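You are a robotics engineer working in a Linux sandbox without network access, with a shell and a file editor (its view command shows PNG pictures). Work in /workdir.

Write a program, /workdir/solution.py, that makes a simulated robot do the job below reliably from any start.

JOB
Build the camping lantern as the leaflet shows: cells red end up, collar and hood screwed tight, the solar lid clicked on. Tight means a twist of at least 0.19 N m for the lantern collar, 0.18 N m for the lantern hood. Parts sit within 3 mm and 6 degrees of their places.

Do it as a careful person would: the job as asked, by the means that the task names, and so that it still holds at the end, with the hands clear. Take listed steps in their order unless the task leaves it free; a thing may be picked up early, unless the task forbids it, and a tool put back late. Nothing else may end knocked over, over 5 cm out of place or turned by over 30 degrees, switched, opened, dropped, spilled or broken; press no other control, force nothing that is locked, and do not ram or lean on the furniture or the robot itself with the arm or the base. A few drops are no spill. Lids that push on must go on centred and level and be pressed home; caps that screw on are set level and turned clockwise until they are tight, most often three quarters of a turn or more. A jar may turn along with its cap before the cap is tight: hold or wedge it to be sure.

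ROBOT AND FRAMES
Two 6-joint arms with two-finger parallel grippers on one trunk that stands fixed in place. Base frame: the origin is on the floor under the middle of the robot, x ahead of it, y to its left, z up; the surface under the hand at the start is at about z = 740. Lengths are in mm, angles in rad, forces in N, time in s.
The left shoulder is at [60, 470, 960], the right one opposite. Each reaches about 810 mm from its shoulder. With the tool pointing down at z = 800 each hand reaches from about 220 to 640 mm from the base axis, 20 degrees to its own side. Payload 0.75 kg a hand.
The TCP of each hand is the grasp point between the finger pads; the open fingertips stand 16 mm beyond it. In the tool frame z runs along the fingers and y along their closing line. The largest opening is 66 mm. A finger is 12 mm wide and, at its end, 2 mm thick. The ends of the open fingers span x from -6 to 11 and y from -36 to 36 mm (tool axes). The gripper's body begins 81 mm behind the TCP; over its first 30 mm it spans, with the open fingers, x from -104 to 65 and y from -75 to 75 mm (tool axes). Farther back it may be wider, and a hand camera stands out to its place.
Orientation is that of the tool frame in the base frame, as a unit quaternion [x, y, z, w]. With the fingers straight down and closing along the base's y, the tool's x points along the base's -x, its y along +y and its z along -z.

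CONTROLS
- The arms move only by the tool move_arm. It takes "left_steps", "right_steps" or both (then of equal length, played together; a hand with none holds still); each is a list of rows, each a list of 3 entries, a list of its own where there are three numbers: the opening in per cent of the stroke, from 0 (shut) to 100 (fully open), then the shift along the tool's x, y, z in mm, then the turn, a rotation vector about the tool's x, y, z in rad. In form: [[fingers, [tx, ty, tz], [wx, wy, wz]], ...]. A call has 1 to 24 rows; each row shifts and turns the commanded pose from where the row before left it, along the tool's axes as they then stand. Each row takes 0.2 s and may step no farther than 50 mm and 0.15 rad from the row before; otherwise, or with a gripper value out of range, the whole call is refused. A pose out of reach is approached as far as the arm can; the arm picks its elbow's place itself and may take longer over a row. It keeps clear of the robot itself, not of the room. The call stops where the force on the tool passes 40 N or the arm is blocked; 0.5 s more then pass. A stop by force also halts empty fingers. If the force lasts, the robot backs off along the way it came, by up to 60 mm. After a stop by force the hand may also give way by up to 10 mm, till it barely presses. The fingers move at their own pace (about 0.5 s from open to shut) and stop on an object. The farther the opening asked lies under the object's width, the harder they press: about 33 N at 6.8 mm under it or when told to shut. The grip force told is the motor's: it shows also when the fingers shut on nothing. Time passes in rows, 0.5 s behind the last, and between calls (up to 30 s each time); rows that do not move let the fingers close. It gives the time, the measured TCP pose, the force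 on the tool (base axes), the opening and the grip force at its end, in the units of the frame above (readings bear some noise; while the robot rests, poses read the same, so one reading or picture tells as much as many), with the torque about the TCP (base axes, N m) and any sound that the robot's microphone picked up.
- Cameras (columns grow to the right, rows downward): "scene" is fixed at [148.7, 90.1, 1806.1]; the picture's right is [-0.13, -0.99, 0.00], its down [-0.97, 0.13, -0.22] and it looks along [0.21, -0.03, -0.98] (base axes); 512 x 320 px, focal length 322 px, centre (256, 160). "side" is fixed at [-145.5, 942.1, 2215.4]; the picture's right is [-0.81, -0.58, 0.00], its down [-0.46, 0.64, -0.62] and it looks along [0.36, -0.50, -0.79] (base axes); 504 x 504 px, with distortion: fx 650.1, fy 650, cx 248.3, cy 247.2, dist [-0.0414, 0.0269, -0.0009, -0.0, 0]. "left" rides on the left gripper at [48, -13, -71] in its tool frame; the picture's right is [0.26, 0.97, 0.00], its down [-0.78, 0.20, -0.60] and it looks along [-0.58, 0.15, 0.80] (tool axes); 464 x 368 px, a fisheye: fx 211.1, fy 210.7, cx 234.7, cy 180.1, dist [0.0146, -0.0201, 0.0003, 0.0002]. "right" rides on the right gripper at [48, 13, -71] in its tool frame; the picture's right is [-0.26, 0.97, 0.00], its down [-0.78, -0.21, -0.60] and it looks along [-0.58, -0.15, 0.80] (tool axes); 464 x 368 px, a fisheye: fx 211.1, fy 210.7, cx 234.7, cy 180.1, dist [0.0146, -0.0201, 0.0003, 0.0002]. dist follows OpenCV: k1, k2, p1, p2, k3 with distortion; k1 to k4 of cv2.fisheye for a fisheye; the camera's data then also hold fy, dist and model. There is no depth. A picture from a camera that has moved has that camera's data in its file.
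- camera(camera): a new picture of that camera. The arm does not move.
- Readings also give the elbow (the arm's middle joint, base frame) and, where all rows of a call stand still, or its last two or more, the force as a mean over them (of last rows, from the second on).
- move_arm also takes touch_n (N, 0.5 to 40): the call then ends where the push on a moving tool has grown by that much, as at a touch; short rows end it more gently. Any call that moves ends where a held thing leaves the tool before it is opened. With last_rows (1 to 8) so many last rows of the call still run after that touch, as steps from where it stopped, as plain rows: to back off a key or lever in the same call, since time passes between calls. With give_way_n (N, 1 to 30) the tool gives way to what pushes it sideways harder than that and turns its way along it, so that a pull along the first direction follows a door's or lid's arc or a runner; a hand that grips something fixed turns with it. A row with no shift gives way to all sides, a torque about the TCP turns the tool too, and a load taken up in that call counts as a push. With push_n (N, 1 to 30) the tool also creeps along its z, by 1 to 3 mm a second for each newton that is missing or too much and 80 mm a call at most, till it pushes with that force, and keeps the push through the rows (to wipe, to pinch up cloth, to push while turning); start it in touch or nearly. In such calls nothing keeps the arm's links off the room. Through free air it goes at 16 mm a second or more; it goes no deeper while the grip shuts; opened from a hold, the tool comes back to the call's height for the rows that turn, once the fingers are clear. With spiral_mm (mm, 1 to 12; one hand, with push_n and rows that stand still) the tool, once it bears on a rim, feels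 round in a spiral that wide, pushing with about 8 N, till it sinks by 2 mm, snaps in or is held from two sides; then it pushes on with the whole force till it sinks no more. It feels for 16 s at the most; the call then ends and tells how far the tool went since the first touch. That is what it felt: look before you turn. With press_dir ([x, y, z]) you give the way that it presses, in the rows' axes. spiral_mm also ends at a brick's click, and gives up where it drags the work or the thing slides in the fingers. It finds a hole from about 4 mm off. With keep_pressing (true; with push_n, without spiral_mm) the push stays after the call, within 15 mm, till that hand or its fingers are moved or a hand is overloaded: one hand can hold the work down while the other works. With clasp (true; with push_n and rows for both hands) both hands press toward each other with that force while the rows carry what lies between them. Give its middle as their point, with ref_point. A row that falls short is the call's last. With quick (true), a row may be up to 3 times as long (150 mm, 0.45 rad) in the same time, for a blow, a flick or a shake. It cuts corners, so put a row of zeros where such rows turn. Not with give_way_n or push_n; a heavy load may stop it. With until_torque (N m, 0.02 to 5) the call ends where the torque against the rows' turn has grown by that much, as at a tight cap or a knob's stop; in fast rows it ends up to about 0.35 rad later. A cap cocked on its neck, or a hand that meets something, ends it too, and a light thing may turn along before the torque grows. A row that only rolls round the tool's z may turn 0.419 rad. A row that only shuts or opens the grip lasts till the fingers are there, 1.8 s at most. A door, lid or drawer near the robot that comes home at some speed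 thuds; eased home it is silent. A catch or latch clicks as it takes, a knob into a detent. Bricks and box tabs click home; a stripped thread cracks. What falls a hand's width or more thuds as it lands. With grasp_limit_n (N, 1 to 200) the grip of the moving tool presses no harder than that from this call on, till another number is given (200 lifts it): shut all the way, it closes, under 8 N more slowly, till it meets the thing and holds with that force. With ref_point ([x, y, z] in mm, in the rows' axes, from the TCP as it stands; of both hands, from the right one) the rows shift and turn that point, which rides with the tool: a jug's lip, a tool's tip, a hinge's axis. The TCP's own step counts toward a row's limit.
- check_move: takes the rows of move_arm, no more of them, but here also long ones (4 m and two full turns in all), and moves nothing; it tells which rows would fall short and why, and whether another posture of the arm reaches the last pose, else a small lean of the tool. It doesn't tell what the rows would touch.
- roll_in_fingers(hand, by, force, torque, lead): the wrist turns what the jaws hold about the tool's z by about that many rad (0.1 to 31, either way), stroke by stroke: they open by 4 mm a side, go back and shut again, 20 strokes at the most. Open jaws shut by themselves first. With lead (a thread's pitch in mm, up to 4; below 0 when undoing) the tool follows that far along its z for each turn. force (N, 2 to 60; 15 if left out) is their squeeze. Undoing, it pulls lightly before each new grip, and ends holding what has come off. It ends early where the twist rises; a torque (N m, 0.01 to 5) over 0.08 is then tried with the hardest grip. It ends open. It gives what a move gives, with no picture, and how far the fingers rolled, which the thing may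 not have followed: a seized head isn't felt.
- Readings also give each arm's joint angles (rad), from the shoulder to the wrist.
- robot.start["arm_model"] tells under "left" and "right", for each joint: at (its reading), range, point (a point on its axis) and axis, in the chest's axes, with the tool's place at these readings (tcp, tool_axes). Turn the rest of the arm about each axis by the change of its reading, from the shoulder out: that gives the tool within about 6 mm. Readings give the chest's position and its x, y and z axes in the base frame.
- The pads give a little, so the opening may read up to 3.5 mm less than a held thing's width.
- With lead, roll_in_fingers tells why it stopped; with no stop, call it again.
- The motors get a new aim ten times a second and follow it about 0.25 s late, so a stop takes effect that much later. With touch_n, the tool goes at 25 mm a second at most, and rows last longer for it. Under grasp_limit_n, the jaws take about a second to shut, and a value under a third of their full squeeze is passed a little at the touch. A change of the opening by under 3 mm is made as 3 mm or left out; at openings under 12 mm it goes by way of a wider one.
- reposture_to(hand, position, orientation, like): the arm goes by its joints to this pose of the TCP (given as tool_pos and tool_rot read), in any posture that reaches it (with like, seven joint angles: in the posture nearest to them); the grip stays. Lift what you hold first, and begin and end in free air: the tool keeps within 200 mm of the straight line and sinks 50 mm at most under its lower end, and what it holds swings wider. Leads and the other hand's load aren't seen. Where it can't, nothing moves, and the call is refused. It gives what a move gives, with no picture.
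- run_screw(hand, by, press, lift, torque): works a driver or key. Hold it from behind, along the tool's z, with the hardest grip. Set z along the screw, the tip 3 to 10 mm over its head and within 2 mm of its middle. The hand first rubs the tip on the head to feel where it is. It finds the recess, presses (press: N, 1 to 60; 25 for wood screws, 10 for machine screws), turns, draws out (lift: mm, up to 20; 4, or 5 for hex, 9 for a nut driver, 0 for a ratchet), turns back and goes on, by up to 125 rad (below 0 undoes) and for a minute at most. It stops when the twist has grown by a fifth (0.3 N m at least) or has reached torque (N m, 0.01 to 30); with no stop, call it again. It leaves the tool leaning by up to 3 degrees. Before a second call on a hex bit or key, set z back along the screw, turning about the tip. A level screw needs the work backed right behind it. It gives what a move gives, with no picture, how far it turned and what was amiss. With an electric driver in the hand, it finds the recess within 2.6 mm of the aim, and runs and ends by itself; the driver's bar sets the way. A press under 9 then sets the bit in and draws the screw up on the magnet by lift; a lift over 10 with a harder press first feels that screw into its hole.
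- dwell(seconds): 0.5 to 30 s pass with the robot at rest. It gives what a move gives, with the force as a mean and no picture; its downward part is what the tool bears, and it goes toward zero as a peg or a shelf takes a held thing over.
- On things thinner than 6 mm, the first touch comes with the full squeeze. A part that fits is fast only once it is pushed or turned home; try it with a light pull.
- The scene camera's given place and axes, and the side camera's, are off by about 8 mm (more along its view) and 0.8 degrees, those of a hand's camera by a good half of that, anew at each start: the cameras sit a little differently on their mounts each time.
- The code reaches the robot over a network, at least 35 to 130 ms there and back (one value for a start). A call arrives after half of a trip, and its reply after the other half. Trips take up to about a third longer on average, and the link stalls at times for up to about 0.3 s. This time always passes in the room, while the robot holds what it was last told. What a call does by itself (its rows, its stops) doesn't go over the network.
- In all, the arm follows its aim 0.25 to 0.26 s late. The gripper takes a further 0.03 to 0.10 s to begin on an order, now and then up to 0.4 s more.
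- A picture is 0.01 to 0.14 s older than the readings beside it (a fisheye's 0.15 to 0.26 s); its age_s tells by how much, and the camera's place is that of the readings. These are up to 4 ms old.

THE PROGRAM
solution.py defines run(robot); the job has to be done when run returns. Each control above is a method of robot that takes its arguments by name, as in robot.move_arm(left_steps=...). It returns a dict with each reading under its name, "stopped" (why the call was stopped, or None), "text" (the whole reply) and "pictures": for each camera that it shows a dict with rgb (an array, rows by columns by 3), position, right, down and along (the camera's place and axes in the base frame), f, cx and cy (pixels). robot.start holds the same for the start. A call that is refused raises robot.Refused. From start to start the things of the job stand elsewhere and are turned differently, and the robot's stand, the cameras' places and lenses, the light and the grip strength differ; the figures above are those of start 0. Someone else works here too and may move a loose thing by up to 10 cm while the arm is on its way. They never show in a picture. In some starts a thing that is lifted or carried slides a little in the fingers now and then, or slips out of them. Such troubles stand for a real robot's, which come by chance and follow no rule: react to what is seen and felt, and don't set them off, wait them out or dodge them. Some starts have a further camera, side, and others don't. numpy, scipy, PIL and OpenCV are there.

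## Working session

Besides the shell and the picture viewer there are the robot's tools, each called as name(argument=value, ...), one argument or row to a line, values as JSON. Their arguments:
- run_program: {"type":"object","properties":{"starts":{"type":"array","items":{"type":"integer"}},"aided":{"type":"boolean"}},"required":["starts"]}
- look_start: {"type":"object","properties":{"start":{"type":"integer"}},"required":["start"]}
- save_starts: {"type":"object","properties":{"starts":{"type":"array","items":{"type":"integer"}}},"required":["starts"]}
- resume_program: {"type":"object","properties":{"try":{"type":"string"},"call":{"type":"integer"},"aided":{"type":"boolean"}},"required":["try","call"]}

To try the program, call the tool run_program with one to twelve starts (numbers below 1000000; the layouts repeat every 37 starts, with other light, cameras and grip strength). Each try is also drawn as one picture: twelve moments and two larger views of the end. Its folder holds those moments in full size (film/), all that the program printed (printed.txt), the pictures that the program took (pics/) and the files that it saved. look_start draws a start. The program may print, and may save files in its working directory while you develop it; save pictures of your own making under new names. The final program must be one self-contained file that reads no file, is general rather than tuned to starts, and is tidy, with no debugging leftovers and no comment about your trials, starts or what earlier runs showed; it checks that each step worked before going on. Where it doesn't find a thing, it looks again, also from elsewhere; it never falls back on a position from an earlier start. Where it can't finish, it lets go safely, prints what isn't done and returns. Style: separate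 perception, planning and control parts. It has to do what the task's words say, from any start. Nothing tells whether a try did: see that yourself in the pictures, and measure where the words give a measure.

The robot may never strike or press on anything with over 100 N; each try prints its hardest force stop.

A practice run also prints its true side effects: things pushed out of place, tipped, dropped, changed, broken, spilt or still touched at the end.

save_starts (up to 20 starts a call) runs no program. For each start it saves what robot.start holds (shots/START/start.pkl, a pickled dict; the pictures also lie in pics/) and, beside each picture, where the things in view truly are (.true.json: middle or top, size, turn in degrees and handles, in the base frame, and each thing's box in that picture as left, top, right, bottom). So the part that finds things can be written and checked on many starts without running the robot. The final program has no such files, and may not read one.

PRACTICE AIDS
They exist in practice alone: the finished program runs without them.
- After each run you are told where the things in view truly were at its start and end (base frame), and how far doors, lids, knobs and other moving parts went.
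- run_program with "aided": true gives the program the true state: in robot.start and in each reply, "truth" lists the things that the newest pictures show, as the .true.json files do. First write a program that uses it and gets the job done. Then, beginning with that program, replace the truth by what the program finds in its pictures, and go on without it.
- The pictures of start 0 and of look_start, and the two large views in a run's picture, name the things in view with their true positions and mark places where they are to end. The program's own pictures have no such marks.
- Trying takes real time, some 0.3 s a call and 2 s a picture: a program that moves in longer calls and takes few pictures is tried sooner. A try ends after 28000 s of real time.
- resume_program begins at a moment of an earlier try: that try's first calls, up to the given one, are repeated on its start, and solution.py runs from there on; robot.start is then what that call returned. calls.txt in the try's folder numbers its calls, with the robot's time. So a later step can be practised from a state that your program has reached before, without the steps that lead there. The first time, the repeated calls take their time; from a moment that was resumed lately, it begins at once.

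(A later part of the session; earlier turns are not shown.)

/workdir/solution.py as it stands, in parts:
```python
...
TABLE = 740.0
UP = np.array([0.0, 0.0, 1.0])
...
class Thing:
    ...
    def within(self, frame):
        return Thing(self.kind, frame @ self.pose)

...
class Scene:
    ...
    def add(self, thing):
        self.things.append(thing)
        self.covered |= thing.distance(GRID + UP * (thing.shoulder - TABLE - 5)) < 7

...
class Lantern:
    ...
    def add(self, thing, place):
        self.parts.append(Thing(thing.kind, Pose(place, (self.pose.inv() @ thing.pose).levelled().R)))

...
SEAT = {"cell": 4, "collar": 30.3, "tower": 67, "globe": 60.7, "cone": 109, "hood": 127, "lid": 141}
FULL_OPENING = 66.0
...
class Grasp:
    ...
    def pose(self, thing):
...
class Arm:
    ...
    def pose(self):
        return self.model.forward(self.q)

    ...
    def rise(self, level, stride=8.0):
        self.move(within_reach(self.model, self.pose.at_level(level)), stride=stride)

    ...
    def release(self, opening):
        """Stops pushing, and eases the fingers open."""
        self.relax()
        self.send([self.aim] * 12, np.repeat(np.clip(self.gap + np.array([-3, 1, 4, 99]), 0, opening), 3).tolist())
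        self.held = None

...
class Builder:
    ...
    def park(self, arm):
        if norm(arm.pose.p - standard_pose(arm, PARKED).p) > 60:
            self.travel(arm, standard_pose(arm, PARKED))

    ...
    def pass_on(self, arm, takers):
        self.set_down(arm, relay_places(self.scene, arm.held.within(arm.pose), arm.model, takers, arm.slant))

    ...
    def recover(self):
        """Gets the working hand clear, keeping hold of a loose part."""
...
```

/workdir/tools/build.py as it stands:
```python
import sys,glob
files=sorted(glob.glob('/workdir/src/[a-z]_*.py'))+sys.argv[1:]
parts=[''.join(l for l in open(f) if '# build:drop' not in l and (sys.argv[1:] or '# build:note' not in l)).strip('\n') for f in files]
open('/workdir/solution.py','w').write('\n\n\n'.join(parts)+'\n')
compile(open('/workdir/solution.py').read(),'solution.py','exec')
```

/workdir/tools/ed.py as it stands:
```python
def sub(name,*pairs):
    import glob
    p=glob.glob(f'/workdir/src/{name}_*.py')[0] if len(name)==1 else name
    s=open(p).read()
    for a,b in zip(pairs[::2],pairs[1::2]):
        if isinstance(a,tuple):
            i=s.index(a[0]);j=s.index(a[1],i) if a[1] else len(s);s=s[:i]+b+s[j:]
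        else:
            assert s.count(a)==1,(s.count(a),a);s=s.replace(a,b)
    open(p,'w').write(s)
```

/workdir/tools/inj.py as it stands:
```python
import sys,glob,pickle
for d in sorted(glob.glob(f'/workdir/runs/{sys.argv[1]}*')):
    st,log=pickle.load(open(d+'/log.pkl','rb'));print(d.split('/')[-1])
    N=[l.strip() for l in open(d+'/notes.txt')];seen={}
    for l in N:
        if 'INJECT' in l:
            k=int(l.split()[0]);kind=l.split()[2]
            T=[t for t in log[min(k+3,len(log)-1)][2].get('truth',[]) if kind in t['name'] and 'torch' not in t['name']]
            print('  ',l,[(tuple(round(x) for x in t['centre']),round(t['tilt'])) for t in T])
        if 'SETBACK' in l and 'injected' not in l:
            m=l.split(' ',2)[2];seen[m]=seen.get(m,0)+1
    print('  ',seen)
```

run_program(
  starts=[229,235,257,230,231,232],
  aided=true,
)

```text
start 229: the program ran to its end; ended at 1161 s after 928 calls; force stops 0; side effects: none; picture: runs/019_start229/film.png
truly, at the start (base frame, mm): lantern foot middle [377.0, 99.0, 760.0], turned 145.0 degrees; lantern cell middle [307.0, 411.0, 765.0], turned -78.0 degrees; lantern cell middle [383.0, 325.0, 769.0], turned -90.0 degrees; lantern cell middle [456.0, 227.0, 765.0], turned 169.0 degrees; lamp tower middle [569.0, 255.0, 760.0], turned 173.0 degrees; lantern globe middle [364.0, -147.0, 770.0], turned 58.0 degrees; mirror cone middle [431.0, -46.0, 749.0], turned 42.0 degrees; lantern collar middle [465.0, 368.0, 793.0], turned -76.0 degrees; lantern hood middle [503.0, 168.0, 749.0], turned 98.0 degrees; solar lid middle [526.0, 47.0, 745.0], turned -127.0 degrees
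truly, at the end (base frame, mm): lantern foot middle [297.0, 14.0, 760.0], turned 127.0 degrees; lantern cell middle [311.0, 8.0, 769.0], turned -87.0 degrees; lantern cell middle [296.0, 28.0, 769.0], turned -150.0 degrees; lantern cell middle [286.0, 5.0, 769.0], turned 154.0 degrees; lamp tower middle [297.0, 13.0, 827.0], turned -132.0 degrees; lantern globe middle [298.0, 14.0, 831.0], turned -47.0 degrees; mirror cone middle [297.0, 14.0, 858.0], turned -67.0 degrees; lantern collar middle [297.0, 14.0, 823.0], turned -2.0 degrees; lantern hood middle [297.0, 14.0, 876.0], turned 140.0 degrees; solar lid middle [297.0, 14.0, 886.0], turned -44.0 degrees; green solar torch middle [340.0, -514.0, 764.0], turned -90.0 degrees; torch box lid flap middle [353.0, -637.0, 741.0], turned to -0.0 degrees (shut 90.0, open 0.0); orange plug middle [500.0, 646.0, 746.0], turned -90.0 degrees; torch box left lid wing middle [227.0, -740.0, 741.0], turned to 0.0 degrees (shut 90.0, open 0.0); torch box lid middle [353.0, -744.0, 741.0], turned to 0.0 degrees (shut 90.0, open 0.0)
truly, parts that move: torch box lid flap turns from 90 (shut) to 0 (open) degrees: -0 at the start, -0 to -0 on the way, -0 at the end; torch box left lid wing turns from 90 (shut) to 0 (open) degrees: 0 at the start, 0 to 0 on the way, 0 at the end; torch box lid turns from 90 (shut) to 0 (open) degrees: 0 at the start, 0 to 0 on the way, 0 at the end; torch box right lid wing turns from 90 (shut) to 0 (open) degrees: 0 at the start, 0 to 0 on the way, 0 at the end
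The lantern is built: collar and hood felt tight, and the lid clicked.

start 235: the program ran to its end; ended at 1256 s after 1114 calls; force stops 0; side effects: ln mirror on the floor; picture: runs/019_start235/film.png
truly, at the start (base frame, mm): lantern foot middle [474.0, 86.0, 760.0], turned -138.0 degrees; lantern cell middle [296.0, 70.0, 765.0], turned -129.0 degrees; lantern cell middle [355.0, -26.0, 765.0], turned -132.0 degrees; lantern cell middle [422.0, -135.0, 765.0], turned -51.0 degrees; lamp tower middle [505.0, -16.0, 760.0], turned 42.0 degrees; lantern globe middle [496.0, -145.0, 770.0], turned 64.0 degrees; mirror cone middle [481.0, -414.0, 749.0], turned 43.0 degrees; lantern collar middle [535.0, -253.0, 793.0], turned -134.0 degrees; lantern hood middle [297.0, -332.0, 749.0], turned 125.0 degrees; solar lid middle [325.0, -516.0, 745.0], turned 30.0 degrees; orange plug middle [501.0, 296.0, 746.0], turned -90.0 degrees; lantern leaflet middle [728.0, -276.0, 873.0], turned -88.0 degrees
truly, at the end (base frame, mm): lantern foot middle [449.0, -65.0, 760.0], turned 75.0 degrees; lantern cell middle [459.0, -55.0, 769.0], turned -17.0 degrees; lantern cell middle [435.0, -61.0, 769.0], turned -139.0 degrees; lantern cell middle [453.0, -78.0, 769.0], turned -164.0 degrees; lamp tower middle [449.0, -65.0, 827.0], turned 149.0 degrees; lantern globe middle [449.0, -66.0, 831.0], turned 175.0 degrees; mirror cone middle [-22.0, -639.0, 9.0], turned -123.0 degrees; lantern collar middle [449.0, -65.0, 823.0], turned -92.0 degrees; lantern hood middle [449.0, -65.0, 879.0], turned -176.0 degrees; solar lid middle [325.0, -516.0, 745.0], turned 30.0 degrees; orange plug middle [501.0, 296.0, 746.0], turned -90.0 degrees
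Stopped, as no hood is in sight. Not done: hood, lid.

start 257: the program ran to its end; ended at 1087 s after 839 calls; force stops 0; side effects: none; picture: runs/019_start257/film.png
truly, at the start (base frame, mm): lantern foot middle [499.0, 167.0, 760.0], turned -27.0 degrees; lantern cell middle [664.0, 411.0, 765.0], turned -69.0 degrees; lantern cell middle [312.0, 238.0, 765.0], turned -170.0 degrees; lantern cell middle [473.0, 80.0, 765.0], turned -140.0 degrees; lamp tower middle [426.0, 100.0, 760.0], turned 117.0 degrees; lantern globe middle [544.0, 22.0, 770.0], turned 67.0 degrees; mirror cone middle [466.0, -73.0, 749.0], turned 83.0 degrees; lantern collar middle [335.0, 127.0, 793.0], turned -147.0 degrees; lantern hood middle [376.0, 22.0, 749.0], turned 171.0 degrees; solar lid middle [378.0, -79.0, 745.0], turned 37.0 degrees; lantern leaflet middle [713.0, 81.0, 873.0], turned -89.0 degrees
truly, at the end (base frame, mm): lantern foot middle [285.0, -25.0, 760.0], turned -40.0 degrees; lantern cell middle [291.0, -38.0, 769.0], turned -143.0 degrees; lantern cell middle [272.0, -23.0, 769.0], turned -140.0 degrees; lantern cell middle [294.0, -14.0, 769.0], turned 128.0 degrees; lamp tower middle [286.0, -25.0, 827.0], turned 168.0 degrees; lantern globe middle [285.0, -25.0, 831.0], turned 128.0 degrees; mirror cone middle [285.0, -26.0, 858.0], turned -22.0 degrees; lantern collar middle [285.0, -25.0, 823.0], turned -39.0 degrees; lantern hood middle [285.0, -25.0, 876.0], turned -114.0 degrees; solar lid middle [285.0, -25.0, 886.0], turned 24.0 degrees; green solar torch middle [340.0, -515.0, 764.0], turned -90.0 degrees; torch box lid flap middle [353.0, -637.0, 741.0], turned to -0.0 degrees (shut 90.0, open 0.0); orange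 plug middle [501.0, 646.0, 746.0], turned -90.0 degrees; torch box lid middle [353.0, -744.0, 741.0], turned to 0.0 degrees (shut 90.0, open 0.0); torch box left lid wing middle [227.0, -740.0, 741.0], turned to 0.0 degrees (shut 90.0, open 0.0)
truly, parts that move: torch box lid flap turns from 90 (shut) to 0 (open) degrees: -0 at the start, -0 to -0 on the way, -0 at the end; torch box left lid wing turns from 90 (shut) to 0 (open) degrees: 0 at the start, 0 to 0 on the way, 0 at the end; torch box lid turns from 90 (shut) to 0 (open) degrees: 0 at the start, 0 to 0 on the way, 0 at the end; torch box right lid wing turns from 90 (shut) to 0 (open) degrees: 0 at the start, 0 to 0 on the way, 0 at the end
The lantern is built: collar and hood felt tight, and the lid clicked.

start 230: the program ran to its end; ended at 1153 s after 845 calls; force stops 0; side effects: none; picture: runs/019_start230/film.png
truly, at the start (base frame, mm): lantern foot middle [547.0, -109.0, 760.0], turned 169.0 degrees; lantern cell middle [368.0, 314.0, 765.0], turned 88.0 degrees; lantern cell middle [433.0, 325.0, 769.0], turned -90.0 degrees; lantern cell middle [557.0, -35.0, 765.0], turned -163.0 degrees; lamp tower middle [355.0, 44.0, 760.0], turned -175.0 degrees; lantern globe middle [546.0, 261.0, 770.0], turned -127.0 degrees; mirror cone middle [352.0, -38.0, 749.0], turned 142.0 degrees; lantern collar middle [454.0, -21.0, 793.0], turned -31.0 degrees; lantern hood middle [390.0, -136.0, 749.0], turned -83.0 degrees; solar lid middle [544.0, 46.0, 745.0], turned -78.0 degrees
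truly, at the end (base frame, mm): lantern foot middle [403.0, 121.0, 760.0], turned 150.0 degrees; lantern cell middle [396.0, 134.0, 769.0], turned 56.0 degrees; lantern cell middle [396.0, 109.0, 769.0], turned 172.0 degrees; lantern cell middle [418.0, 121.0, 769.0], turned 162.0 degrees; lamp tower middle [403.0, 121.0, 827.0], turned -32.0 degrees; lantern globe middle [414.0, 114.0, 834.0], turned -46.0 degrees; mirror cone middle [352.0, -38.0, 749.0], turned 142.0 degrees; lantern collar middle [403.0, 121.0, 823.0], turned 138.0 degrees; lantern hood middle [390.0, -136.0, 749.0], turned -83.0 degrees; solar lid middle [544.0, 46.0, 745.0], turned -78.0 degrees; green solar torch middle [390.0, -515.0, 764.0], turned -90.0 degrees; torch box lid flap middle [403.0, -637.0, 741.0], turned to -0.0 degrees (shut 90.0, open 0.0); torch box left lid wing middle [277.0, -740.0, 741.0], turned to 0.0 degrees (shut 90.0, open 0.0); orange plug middle [551.0, 646.0, 746.0], turned -90.0 degrees; torch box lid middle [403.0, -744.0, 741.0], turned to 0.0 degrees (shut 90.0, open 0.0)
truly, parts that move: torch box lid flap turns from 90 (shut) to 0 (open) degrees: -0 at the start, -0 to -0 on the way, -0 at the end; torch box left lid wing turns from 90 (shut) to 0 (open) degrees: 0 at the start, 0 to 0 on the way, 0 at the end; torch box lid turns from 90 (shut) to 0 (open) degrees: 0 at the start, 0 to 0 on the way, 0 at the end; torch box right lid wing turns from 90 (shut) to 0 (open) degrees: 0 at the start, 0 to 0 on the way, 0 at the end
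Stopped, as no globe is in sight. Not done: globe, cone, hood, lid.

start 231: the program ran to its end; ended at 1138 s after 935 calls; force stops 0; side effects: none; picture: runs/019_start231/film.png
truly, at the start (base frame, mm): lantern foot middle [316.0, 93.0, 760.0], turned -7.0 degrees; lantern cell middle [435.0, 353.0, 765.0], turned 31.0 degrees; lantern cell middle [395.0, -15.0, 765.0], turned 9.0 degrees; lantern cell middle [463.0, -42.0, 765.0], turned -108.0 degrees; lamp tower middle [523.0, 10.0, 760.0], turned 142.0 degrees; lantern globe middle [299.0, -41.0, 770.0], turned 17.0 degrees; mirror cone middle [445.0, -176.0, 749.0], turned -119.0 degrees; lantern collar middle [391.0, -79.0, 793.0], turned -84.0 degrees; lantern hood middle [542.0, -213.0, 749.0], turned 71.0 degrees; solar lid middle [384.0, -296.0, 745.0], turned -21.0 degrees; lantern leaflet middle [729.0, 24.0, 873.0], turned -91.0 degrees
truly, at the end (base frame, mm): lantern foot middle [302.0, -158.0, 760.0], turned 19.0 degrees; lantern cell middle [316.0, -161.0, 769.0], turned -59.0 degrees; lantern cell middle [297.0, -145.0, 769.0], turned -82.0 degrees; lantern cell middle [293.0, -168.0, 769.0], turned -88.0 degrees; lamp tower middle [301.0, -158.0, 827.0], turned 22.0 degrees; lantern globe middle [302.0, -157.0, 831.0], turned -114.0 degrees; mirror cone middle [302.0, -157.0, 858.0], turned 134.0 degrees; lantern collar middle [302.0, -158.0, 823.0], turned 14.0 degrees; lantern hood middle [302.0, -158.0, 876.0], turned 172.0 degrees; solar lid middle [302.0, -158.0, 886.0], turned -96.0 degrees; green solar torch middle [340.0, -615.0, 764.0], turned -90.0 degrees; orange plug middle [501.0, 546.0, 746.0], turned -90.0 degrees; torch box lid flap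 middle [353.0, -737.0, 741.0], turned to -0.0 degrees (shut 90.0, open 0.0)
truly, parts that move: torch box lid flap turns from 90 (shut) to 0 (open) degrees: -0 at the start, -0 to -0 on the way, -0 at the end
The lantern is built: collar and hood felt tight, and the lid clicked.

start 232: the program ran to its end; ended at 1023 s after 874 calls; force stops 0; side effects: none; picture: runs/019_start232/film.png
truly, at the start (base frame, mm): lantern foot middle [463.0, 91.0, 760.0], turned 179.0 degrees; lantern cell middle [550.0, 351.0, 765.0], turned -98.0 degrees; lantern cell middle [556.0, 289.0, 765.0], turned 76.0 degrees; lantern cell middle [551.0, 169.0, 765.0], turned 2.0 degrees; lamp tower middle [499.0, 265.0, 760.0], turned 54.0 degrees; lantern globe middle [446.0, -42.0, 770.0], turned -16.0 degrees; mirror cone middle [488.0, -177.0, 749.0], turned 99.0 degrees; lantern collar middle [565.0, -4.0, 793.0], turned -17.0 degrees; lantern hood middle [350.0, -93.0, 749.0], turned -148.0 degrees; solar lid middle [605.0, -164.0, 745.0], turned -8.0 degrees; lantern leaflet middle [730.0, 110.0, 873.0], turned -90.0 degrees
truly, at the end (base frame, mm): lantern foot middle [302.0, 22.0, 760.0], turned 150.0 degrees; lantern cell middle [316.0, 22.0, 769.0], turned 97.0 degrees; lantern cell middle [294.0, 10.0, 769.0], turned -24.0 degrees; lantern cell middle [294.0, 34.0, 769.0], turned -18.0 degrees; lamp tower middle [302.0, 22.0, 827.0], turned 109.0 degrees; lantern globe middle [302.0, 22.0, 831.0], turned -121.0 degrees; mirror cone middle [302.0, 23.0, 858.0], turned 12.0 degrees; lantern collar middle [302.0, 22.0, 823.0], turned 68.0 degrees; lantern hood middle [302.0, 22.0, 876.0], turned -60.0 degrees; solar lid middle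 [302.0, 22.0, 886.0], turned -77.0 degrees; green solar torch middle [340.0, -514.0, 764.0], turned -90.0 degrees; torch box lid flap middle [353.0, -637.0, 741.0], turned to -0.0 degrees (shut 90.0, open 0.0); orange plug middle [500.0, 646.0, 746.0], turned -90.0 degrees; torch box left lid wing middle [227.0, -740.0, 741.0], turned to 0.0 degrees (shut 90.0, open 0.0); torch box lid middle [353.0, -744.0, 741.0], turned to 0.0 degrees (shut 90.0, open 0.0)
truly, parts that move: torch box lid flap turns from 90 (shut) to 0 (open) degrees: -0 at the start, -0 to -0 on the way, -0 at the end; torch box left lid wing turns from 90 (shut) to 0 (open) degrees: 0 at the start, 0 to 0 on the way, 0 at the end; torch box lid turns from 90 (shut) to 0 (open) degrees: 0 at the start, 0 to 0 on the way, 0 at the end; torch box right lid wing turns from 90 (shut) to 0 (open) degrees: 0 at the start, 0 to 0 on the way, 0 at the end
The lantern is built: collar and hood felt tight, and the lid clicked.
```

```bash
cd /workdir && python3 tools/inj.py 019; for s in 235 230; do echo == $s; grep -h -A14 "INJECT cone\|INJECT globe" <(grep -v "  go\|  bear" runs/019_start$s/notes.txt) | cut -c1-170 | head -16; done; grep -v "  go\|  bear" runs/019_start235/notes.txt | grep -A22 "TAKE hood" | cut -c1-170 | head -40;  python3 tools/events.py 012 013 014 015 016 | grep -B3 "MOVED foot" | grep "start\|MOVED foot"
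```

```text
019_start229
   167 INJECT cell 0.0 [322.36  18.99 843.68] [((307, 411, 765), 0), ((383, 325, 769), 0), ((331, 80, 747), 90)]
   412 INJECT collar 3.9 [306.74  16.29 845.04] [((300, 16, 828), 0)]
   652 INJECT cone 0.0 [307.23  13.28 918.41] [((300, 14, 858), 0)]
   {"the cell isn't on the lantern": 1}
019_start230
   336 INJECT cell 0.0 [419.18 125.37 852.99] [((393, 130, 769), 0), ((399, 107, 769), 0), ((417, 125, 769), 0)]
   593 INJECT globe 0.0 [407.71 126.11 952.01] [((414, 114, 834), 12)]
   {"the globe isn't on the lantern": 1, 'no globe is in sight': 6}
019_start231
   201 INJECT cell 0.0 [ 294.73 -145.4   839.68] [((435, 353, 765), 0), ((294, -144, 769), 0), ((463, -42, 765), 0)]
   377 INJECT collar 0.0 [ 301.16 -153.29  850.84] [((297, -161, 830), 10)]
   663 INJECT cone 0.0 [ 305.82 -156.82  924.04] [((305, -152, 858), 0)]
   {}
019_start232
   162 INJECT cell 0.0 [287.79  33.07 841.31] [((550, 351, 765), 0), ((556, 289, 765), 0), ((292, 28, 769), 0)]
   317 INJECT collar 3.8 [297.58  28.87 844.58] [((305, 22, 828), 0)]
   584 INJECT cone 0.0 [300.72  26.81 921.29] [((307, 22, 858), 0)]
   {}
019_start235
   236 INJECT cell 0.0 [313.13 -87.13 837.08] [((296, 70, 765), 0), ((355, -26, 765), 0), ((313, -85, 769), 0)]
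   366 INJECT collar 3.6 [309.5  -98.37 847.9 ] [((310, -98, 828), 0)]
   637 INJECT cone 0.0 [ 311.56 -100.28  922.43] [((312, -95, 879), 40)]
   {'the right arm was stopped (stopped in row 7 (right hand): the held thing left the tool; the commanded pose is now the measured one)': 1, 'the fingers missed the cone': 1, "the hood doesn't go on": 1, 'the right arm was stopped (stopped in row 3 (right hand): the held thing left the tool; the commanded pose is now the measured one)': 1, 'no hood is in sight': 6}
019_start257
   295 INJECT cell 0.0 [304.85 -37.27 849.65] [((305, -35, 769), 0), ((281, -31, 769), 0), ((296, -13, 769), 0)]
   538 INJECT globe 0.0 [287.59 -24.34 949.5 ] [((289, -25, 831), 0)]
   820 INJECT lid 0.0 [285.78 -26.6  921.05] [((285, -25, 887), 0)]
   {"the cone isn't where it was": 1}
== 235
637 INJECT cone 0.0 [ 311.56 -100.28  922.43]
637 SETBACK injected
643 lantern 0.46 173 [-0.18  0.4  -1.4  -0.   -0.   -0.14] [309.56 -98.28 739.29]
643 TOP cone 0.27 84 [ -3.64   0.38 117.51] 116.78
653 gap cone 15.4 [-0.11  0.08  0.43]
653 SETBACK the fingers missed the cone
657 SOUND thud None
658 SOUND thud, thud, thud None
659 lantern 0.41 176 [ 0.07 -0.74 -2.11 -0.   -0.    0.11] [309.63 -99.02 737.17]
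659 TOP cone 0.88 77 [  2.02  -0.52 105.62] 102.8
662 FOUND {'hood', 'cone'} 1 hood[ 298. -333.  740.] lid[ 325. -517.  740.]
662 TAKE hood right [ 297.85 -332.97  740.05] [ 0. -0.  1.] 374.99 0.0 0.02
665 locate hood 0.94 0.94 [-0.13  0.01 -0.27]
685 gap hood 56.6 [-0.36  0.04 -0.72]
688 inhand 0.85 96 [ 0.01  0.01 -0.15 -0.24 -0.16 -0.13] [-0.41  0.02 22.13]
== 230
593 INJECT globe 0.0 [407.71 126.11 952.01]
593 SETBACK injected
599 lantern 0.38 208 [-0.32  0.36 -0.62  0.    0.    0.08] [405.9  123.55 739.6 ]
599 TOP globe 0.06 72 [-0.68  0.09 60.42] 60.02
602 lantern 0.4 201 [ 0.39 -0.62  0.23  0.    0.   -0.01] [406.28 122.92 739.83]
602 TOP globe 0.06 72 [-1.44 -0.48 54.46] 54.29
602 SETBACK the globe isn't on the lantern
641 FOUND {'globe'} 12 hood[ 393. -135.  740.] cone[356. -36. 740.] lid[547.  48. 740.]
641 SETBACK no globe is in sight
681 FOUND {'globe'} 12 hood[ 393. -135.  740.] cone[356. -36. 740.] lid[547.  48. 740.]
681 SETBACK no globe is in sight
721 FOUND {'globe'} 12 hood[ 393. -135.  740.] cone[356. -36. 740.] lid[547.  48. 740.]
721 SETBACK no globe is in sight
761 FOUND {'globe'} 12 hood[ 393. -135.  740.] cone[356. -36. 740.] lid[547.  48. 740.]
761 SETBACK no globe is in sight
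662 TAKE hood right [ 297.85 -332.97  740.05] [ 0. -0.  1.] 374.99 0.0 0.02
665 locate hood 0.94 0.94 [-0.13  0.01 -0.27]
685 gap hood 56.6 [-0.36  0.04 -0.72]
688 inhand 0.85 96 [ 0.01  0.01 -0.15 -0.24 -0.16 -0.13] [-0.41  0.02 22.13]
693 inhand 0.83 96 [-0.9   0.46  3.63 -1.17 -1.08 -2.51] [-1.31  0.48 25.77]
693 lantern 0.57 69 [-1.98  0.1  -0.87  0.01  0.    0.59] [307.65 -98.92 736.3 ]
715 inhand 0.85 95 [-0.23  0.02  0.29 -0.77 -0.54 -2.25] [-1.54  0.5  26.05]
715 PECK hood [0. 0.] [  0.37   1.17 139.76] [-0.8  0.5  7.8]
720 PECK hood [ 0.  -0.2] [  0.28   0.66 139.77] [-0.8 -0.7  9.4]
730 PECK hood [-0.2 -0.4] [  0.56   0.03 134.04] [ 0.4 -1.2  4.6]
741 inhand 0.86 95 [ 0.05  0.14 -0.1  -0.4  -0.1  -1.28] [-1.49  0.65 25.95]
741 PECK hood [-0.4 -0.4] [  0.89   1.11 134.1 ] [-1.3 -2.   3.2]
751 PECK hood [-0.4 -0.4] [ -0.26  -0.   133.79] [-1.5 -3.1  4.2]
762 PECK hood [-0.2 -0.8] [  1.55   0.62 134.26] [ 0.1 -1.   5.5]
774 inhand 0.87 94 [-0.09  0.02 -0.04 -0.15 -0.48 -0.34] [-1.58  0.66 25.92]
774 PECK hood [-0.4 -0.8] [  0.61  -0.23 133.99] [-0.3 -1.4  5.3]
782 PECK hood [-0.8 -0.6] [ -0.35  -0.17 133.99] [ 0.3 -1.1  4.3]
789 PECK hood [-0.4 -1.2] [  1.65   0.17 133.82] [-0.5 -1.1  7.5]
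796 inhand 0.87 95 [-0.08  0.04  0.02 -0.13 -0.27 -0.42] [-1.65  0.7  25.94]
796 PECK hood [-0.4 -1.2] [  0.64  -0.45 133.72] [ 0.6 -0.8  8.2]
807 PECK hood [-1.2  0.2] [ -1.04   0.07 133.79] [-1.5 -2.4  5.2]
816 PECK hood [-0.4 -1.4] [  1.06  -0.78 133.98] [ 0.1 -1.2  4.3]
823 inhand 0.88 93 [-0.18  0.   -0.06 -0.1  -0.81 -0.09] [-1.83  0.7  25.87]
013_start116
013_start117
   110 t=184 MOVED foot 23 (hand 448)
015_start152
   292 t=420 MOVED foot 221 (hand 1165)
   293 t=421 MOVED foot 205 (hand 1269)
   294 t=422 MOVED foot 249 (hand 1388)
   296 t=424 MOVED foot 321 (hand 1559)
   297 t=425 MOVED foot 149 (hand 1794)
   299 t=427 MOVED foot 197 (hand 1901)
   300 t=428 MOVED foot 29 (hand 2052)
```

```bash
cd /workdir && for p in 012 013 014 015 019; do python3 tools/stats.py $p | grep "^top " | cut -c1-70; done | sort | awk '{print $2,$3,$4,$5,$6,$NF}' | column -c 160
```

```text
bash: column: command not found
```

```bash
cd /workdir && cat runs/01[2-9]*/notes.txt | grep " TOP " | sed 's/\[/ /; s/\]/ /' | awk '$4>0.38{print $3,$8}' | sort -k1,1 -k2,2n | awk '{if($1!=p){printf "\n%s:",$1;n=0};p=$1;if(n++<8)printf " %s",$2}'; python3 tools/inj.py 019 | grep -c INJECT
```

```text
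cell: 0.37 0.42 0.49 0.52 0.61 0.7 0.81 0.95
collar: 29.78 30.08 30.11 30.22 30.29 30.3 30.34 30.35
cone: 105.62 108.42 108.49 108.57 108.57 108.69 108.71 108.73
globe: 60.14 60.43 60.54 60.56 60.57 60.6 60.6 60.64
hood: 126.09 126.12 126.3 126.46 126.47 126.49 126.52 126.58
lid: 140.96 140.99 141.04 141.1 141.1 141.1 141.11 141.16
tower: 66.5 66.51 66.76 66.86 67.12 67.29 67.29 67.4617
```

```bash
cd /workdir/tools && cat > /tmp/e6.py <<'EOF'
from ed import sub
sub('g','''            if height > SEAT[kind] - doubt:''','''            if height > SEAT[kind] - 0.6 * doubt:''',
'''        if not arm.held:
            arm.release(min(arm.gap + 8, FULL_OPENING))
        arm.rise(min(arm.pose.p[2] + 30, max(arm.pose.p[2], TABLE + 200)))
''','''        with suppress(Setback):
            if not arm.held:
                arm.release(min(arm.gap + 8, FULL_OPENING))
            arm.rise(min(arm.pose.p[2] + 30, max(arm.pose.p[2], TABLE + 200)))
''',
'''                with suppress(Setback):
                    self.recover()
''','''                self.recover()
''',
('''        arm = self.arm
        if arm.held:
            with suppress''','''

def run('''),'''        for _ in range(3):
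            try:
                if self.arm.held:
                    self.pass_on(self.arm, [self.arm.model])
                self.park(self.arm)
                return
            except Setback:
                self.recover()
''',
'''                lantern.add(arm.held.within(arm.pose), at + UP * SEAT[kind])  # it may have dropped in: to be looked at
''','''                # It may have dropped into its place; the next step looks whether it has.
                lantern.add(arm.held.within(arm.pose), at + UP * SEAT[kind])
''')
EOF
PYTHONPATH=. python3 /tmp/e6.py; cd ..; python3 tools/build.py; awk 'length>120{print FNR": "length}' solution.py; grep -n "note\|open(\|pickle\|truth\|print(" solution.py; grep -n "#" solution.py | grep -v "====" | cut -c1-150; sed -n '/def put(self/,/def inspect/p' solution.py; tail -62 solution.py
```

```text
1606:        """Makes sure that the part is still held, and notes where it has slid to."""
1841:        print(f"Stopped, as {setback}. Not done: {', '.join(ORDER[builder.done:])}.")
1843:        print("The lantern is built: collar and hood felt tight, and the lid clicked.")
14:# Geometry
169:# Perception: what the things look like
356:# A finger, in the tool's axes, with y counted outward from where its tip touches.
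361:# Its sharp edges: both ends, the way into the finger, and the least opening at which each finger shows them.
415:# Perception: pictures, and fitting shapes to them
650:# Perception: finding the parts, and calibrating the arms on them
657:# What gives a standing part away: a colour, at a height, between two radii.
661:# The same for a part on its side: a colour, at a distance from its lower end.
663:# How far a guess may be off, in shift and in turn.
702:            support = min(support * 1.6, 0.9)  # its grey end doesn't stand out from the rack
984:# Planning
987:# How high over a part's underside the TCP takes it.
989:# How high over the table a part's underside is: where it enters the lantern, where it may be let go, and at last.
1178:    cost += 20 * (take > max(take.flat[way.argmin()] - 10 * DEG, 0))  # no real step toward the takers
1261:# Control
1276:    DROOP = np.array([0, 5.5e-5, 0, 0, 0, 0])  # per mm of the tool's lever about each joint
1277:    TIGHT = 0.3  # well over what the job asks, since the reading is rough
1283:        # At the start the hand is told to point straight down, and hangs a little under its aim.
1457:# The job
1460:# Poses of the left hand, mirrored for the right: x, y, z, facing and lean in degrees.
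1491:    # ---- getting about
1523:    # ---- finding things
1580:    # ---- taking and setting down
1667:    # ---- putting parts on the lantern
1716:                # It may have dropped into its place; the next step looks whether it has.
1788:    # ---- the whole job, and its setbacks
    def put(self, kind):
        """Puts a part on the lantern. A cap also gets its first turns, and the lid a first push."""
        lantern, arm = self.scene.lantern, self.fetch(kind)
        at, facing = np.zeros(3), outward(arm.model, lantern.pose.p)
        if kind == "cell":
            at = CELL_HOLES[len(lantern.parts) - 1]
            facing += wrap(bearing(lantern.pose.R @ at) - facing, np.pi)
        else:
            facing += STROKE / 2 if kind in CAPS else 100 * DEG * (1 if arm.side == "left" else -1)
        arm.clicked, self.twists = False, []
        try:
            pose = self.insert(arm, at, facing)
        except Setback:
            if not arm.grips(arm.held) and norm((arm.pose.p - lantern.pose(at))[:2]) < 12:
                # It may have dropped into its place; the next step looks whether it has.
                lantern.add(arm.held.within(arm.pose), at + UP * SEAT[kind])
            raise
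        lantern.add(arm.held.within(arm.pose), at + UP * SEAT[kind])
        if kind in CAPS:
            arm.screw(pose, self.twists)
        if kind == "lid":
            arm.press(pose, 18)
        self.let_go(arm, *lantern.things)

    def inspect(self, arm, facing):
            if kind == "lid" and not arm.clicked:
                raise Setback("the lid doesn't click")
        top = self.scene.lantern.parts[-1]
        top.pose = top.pose.at_level(SEAT[kind])
        self.done += 1

    # ---- the whole job, and its setbacks

    def step(self):
        if not self.scene:
            self.survey()
        elif not self.scene.lantern:
            self.place_foot()
        elif len(self.scene.lantern.parts) > self.done:
            self.secure(ORDER[self.done])
        else:
            self.put(ORDER[self.done])

    def recover(self):
        """Gets the working hand clear, keeping hold of a loose part."""
        arm = self.arm
        if arm.held and not (arm.grips(arm.held) and self.scene.missing(arm.held.kind)):
            self.scene.lost.add(arm.held.kind)
            arm.held = None
        with suppress(Setback):
            if not arm.held:
                arm.release(min(arm.gap + 8, FULL_OPENING))
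            arm.rise(min(arm.pose.p[2] + 30, max(arm.pose.p[2], TABLE + 200)))

    def build(self):
        """Goes through the steps. Gives the setback that ended the job early, if any."""
        setbacks = []
        while self.done < len(ORDER):
            try:
                self.step()
            except Setback as setback:
                setbacks.append(self.done)
                self.recover()
                if setbacks.count(self.done) >= ATTEMPTS:
                    return setback
        return None

    def withdraw(self):
        """Sets down what is still held, and takes the hands away."""
        for _ in range(3):
            try:
                if self.arm.held:
                    self.pass_on(self.arm, [self.arm.model])
                self.park(self.arm)
                return
            except Setback:
                self.recover()


def run(robot):
    builder = Builder(robot)
    setback = builder.build()
    builder.withdraw()
    if setback:
        print(f"Stopped, as {setback}. Not done: {', '.join(ORDER[builder.done:])}.")
    else:
        print("The lantern is built: collar and hood felt tight, and the lid clicked.")
```

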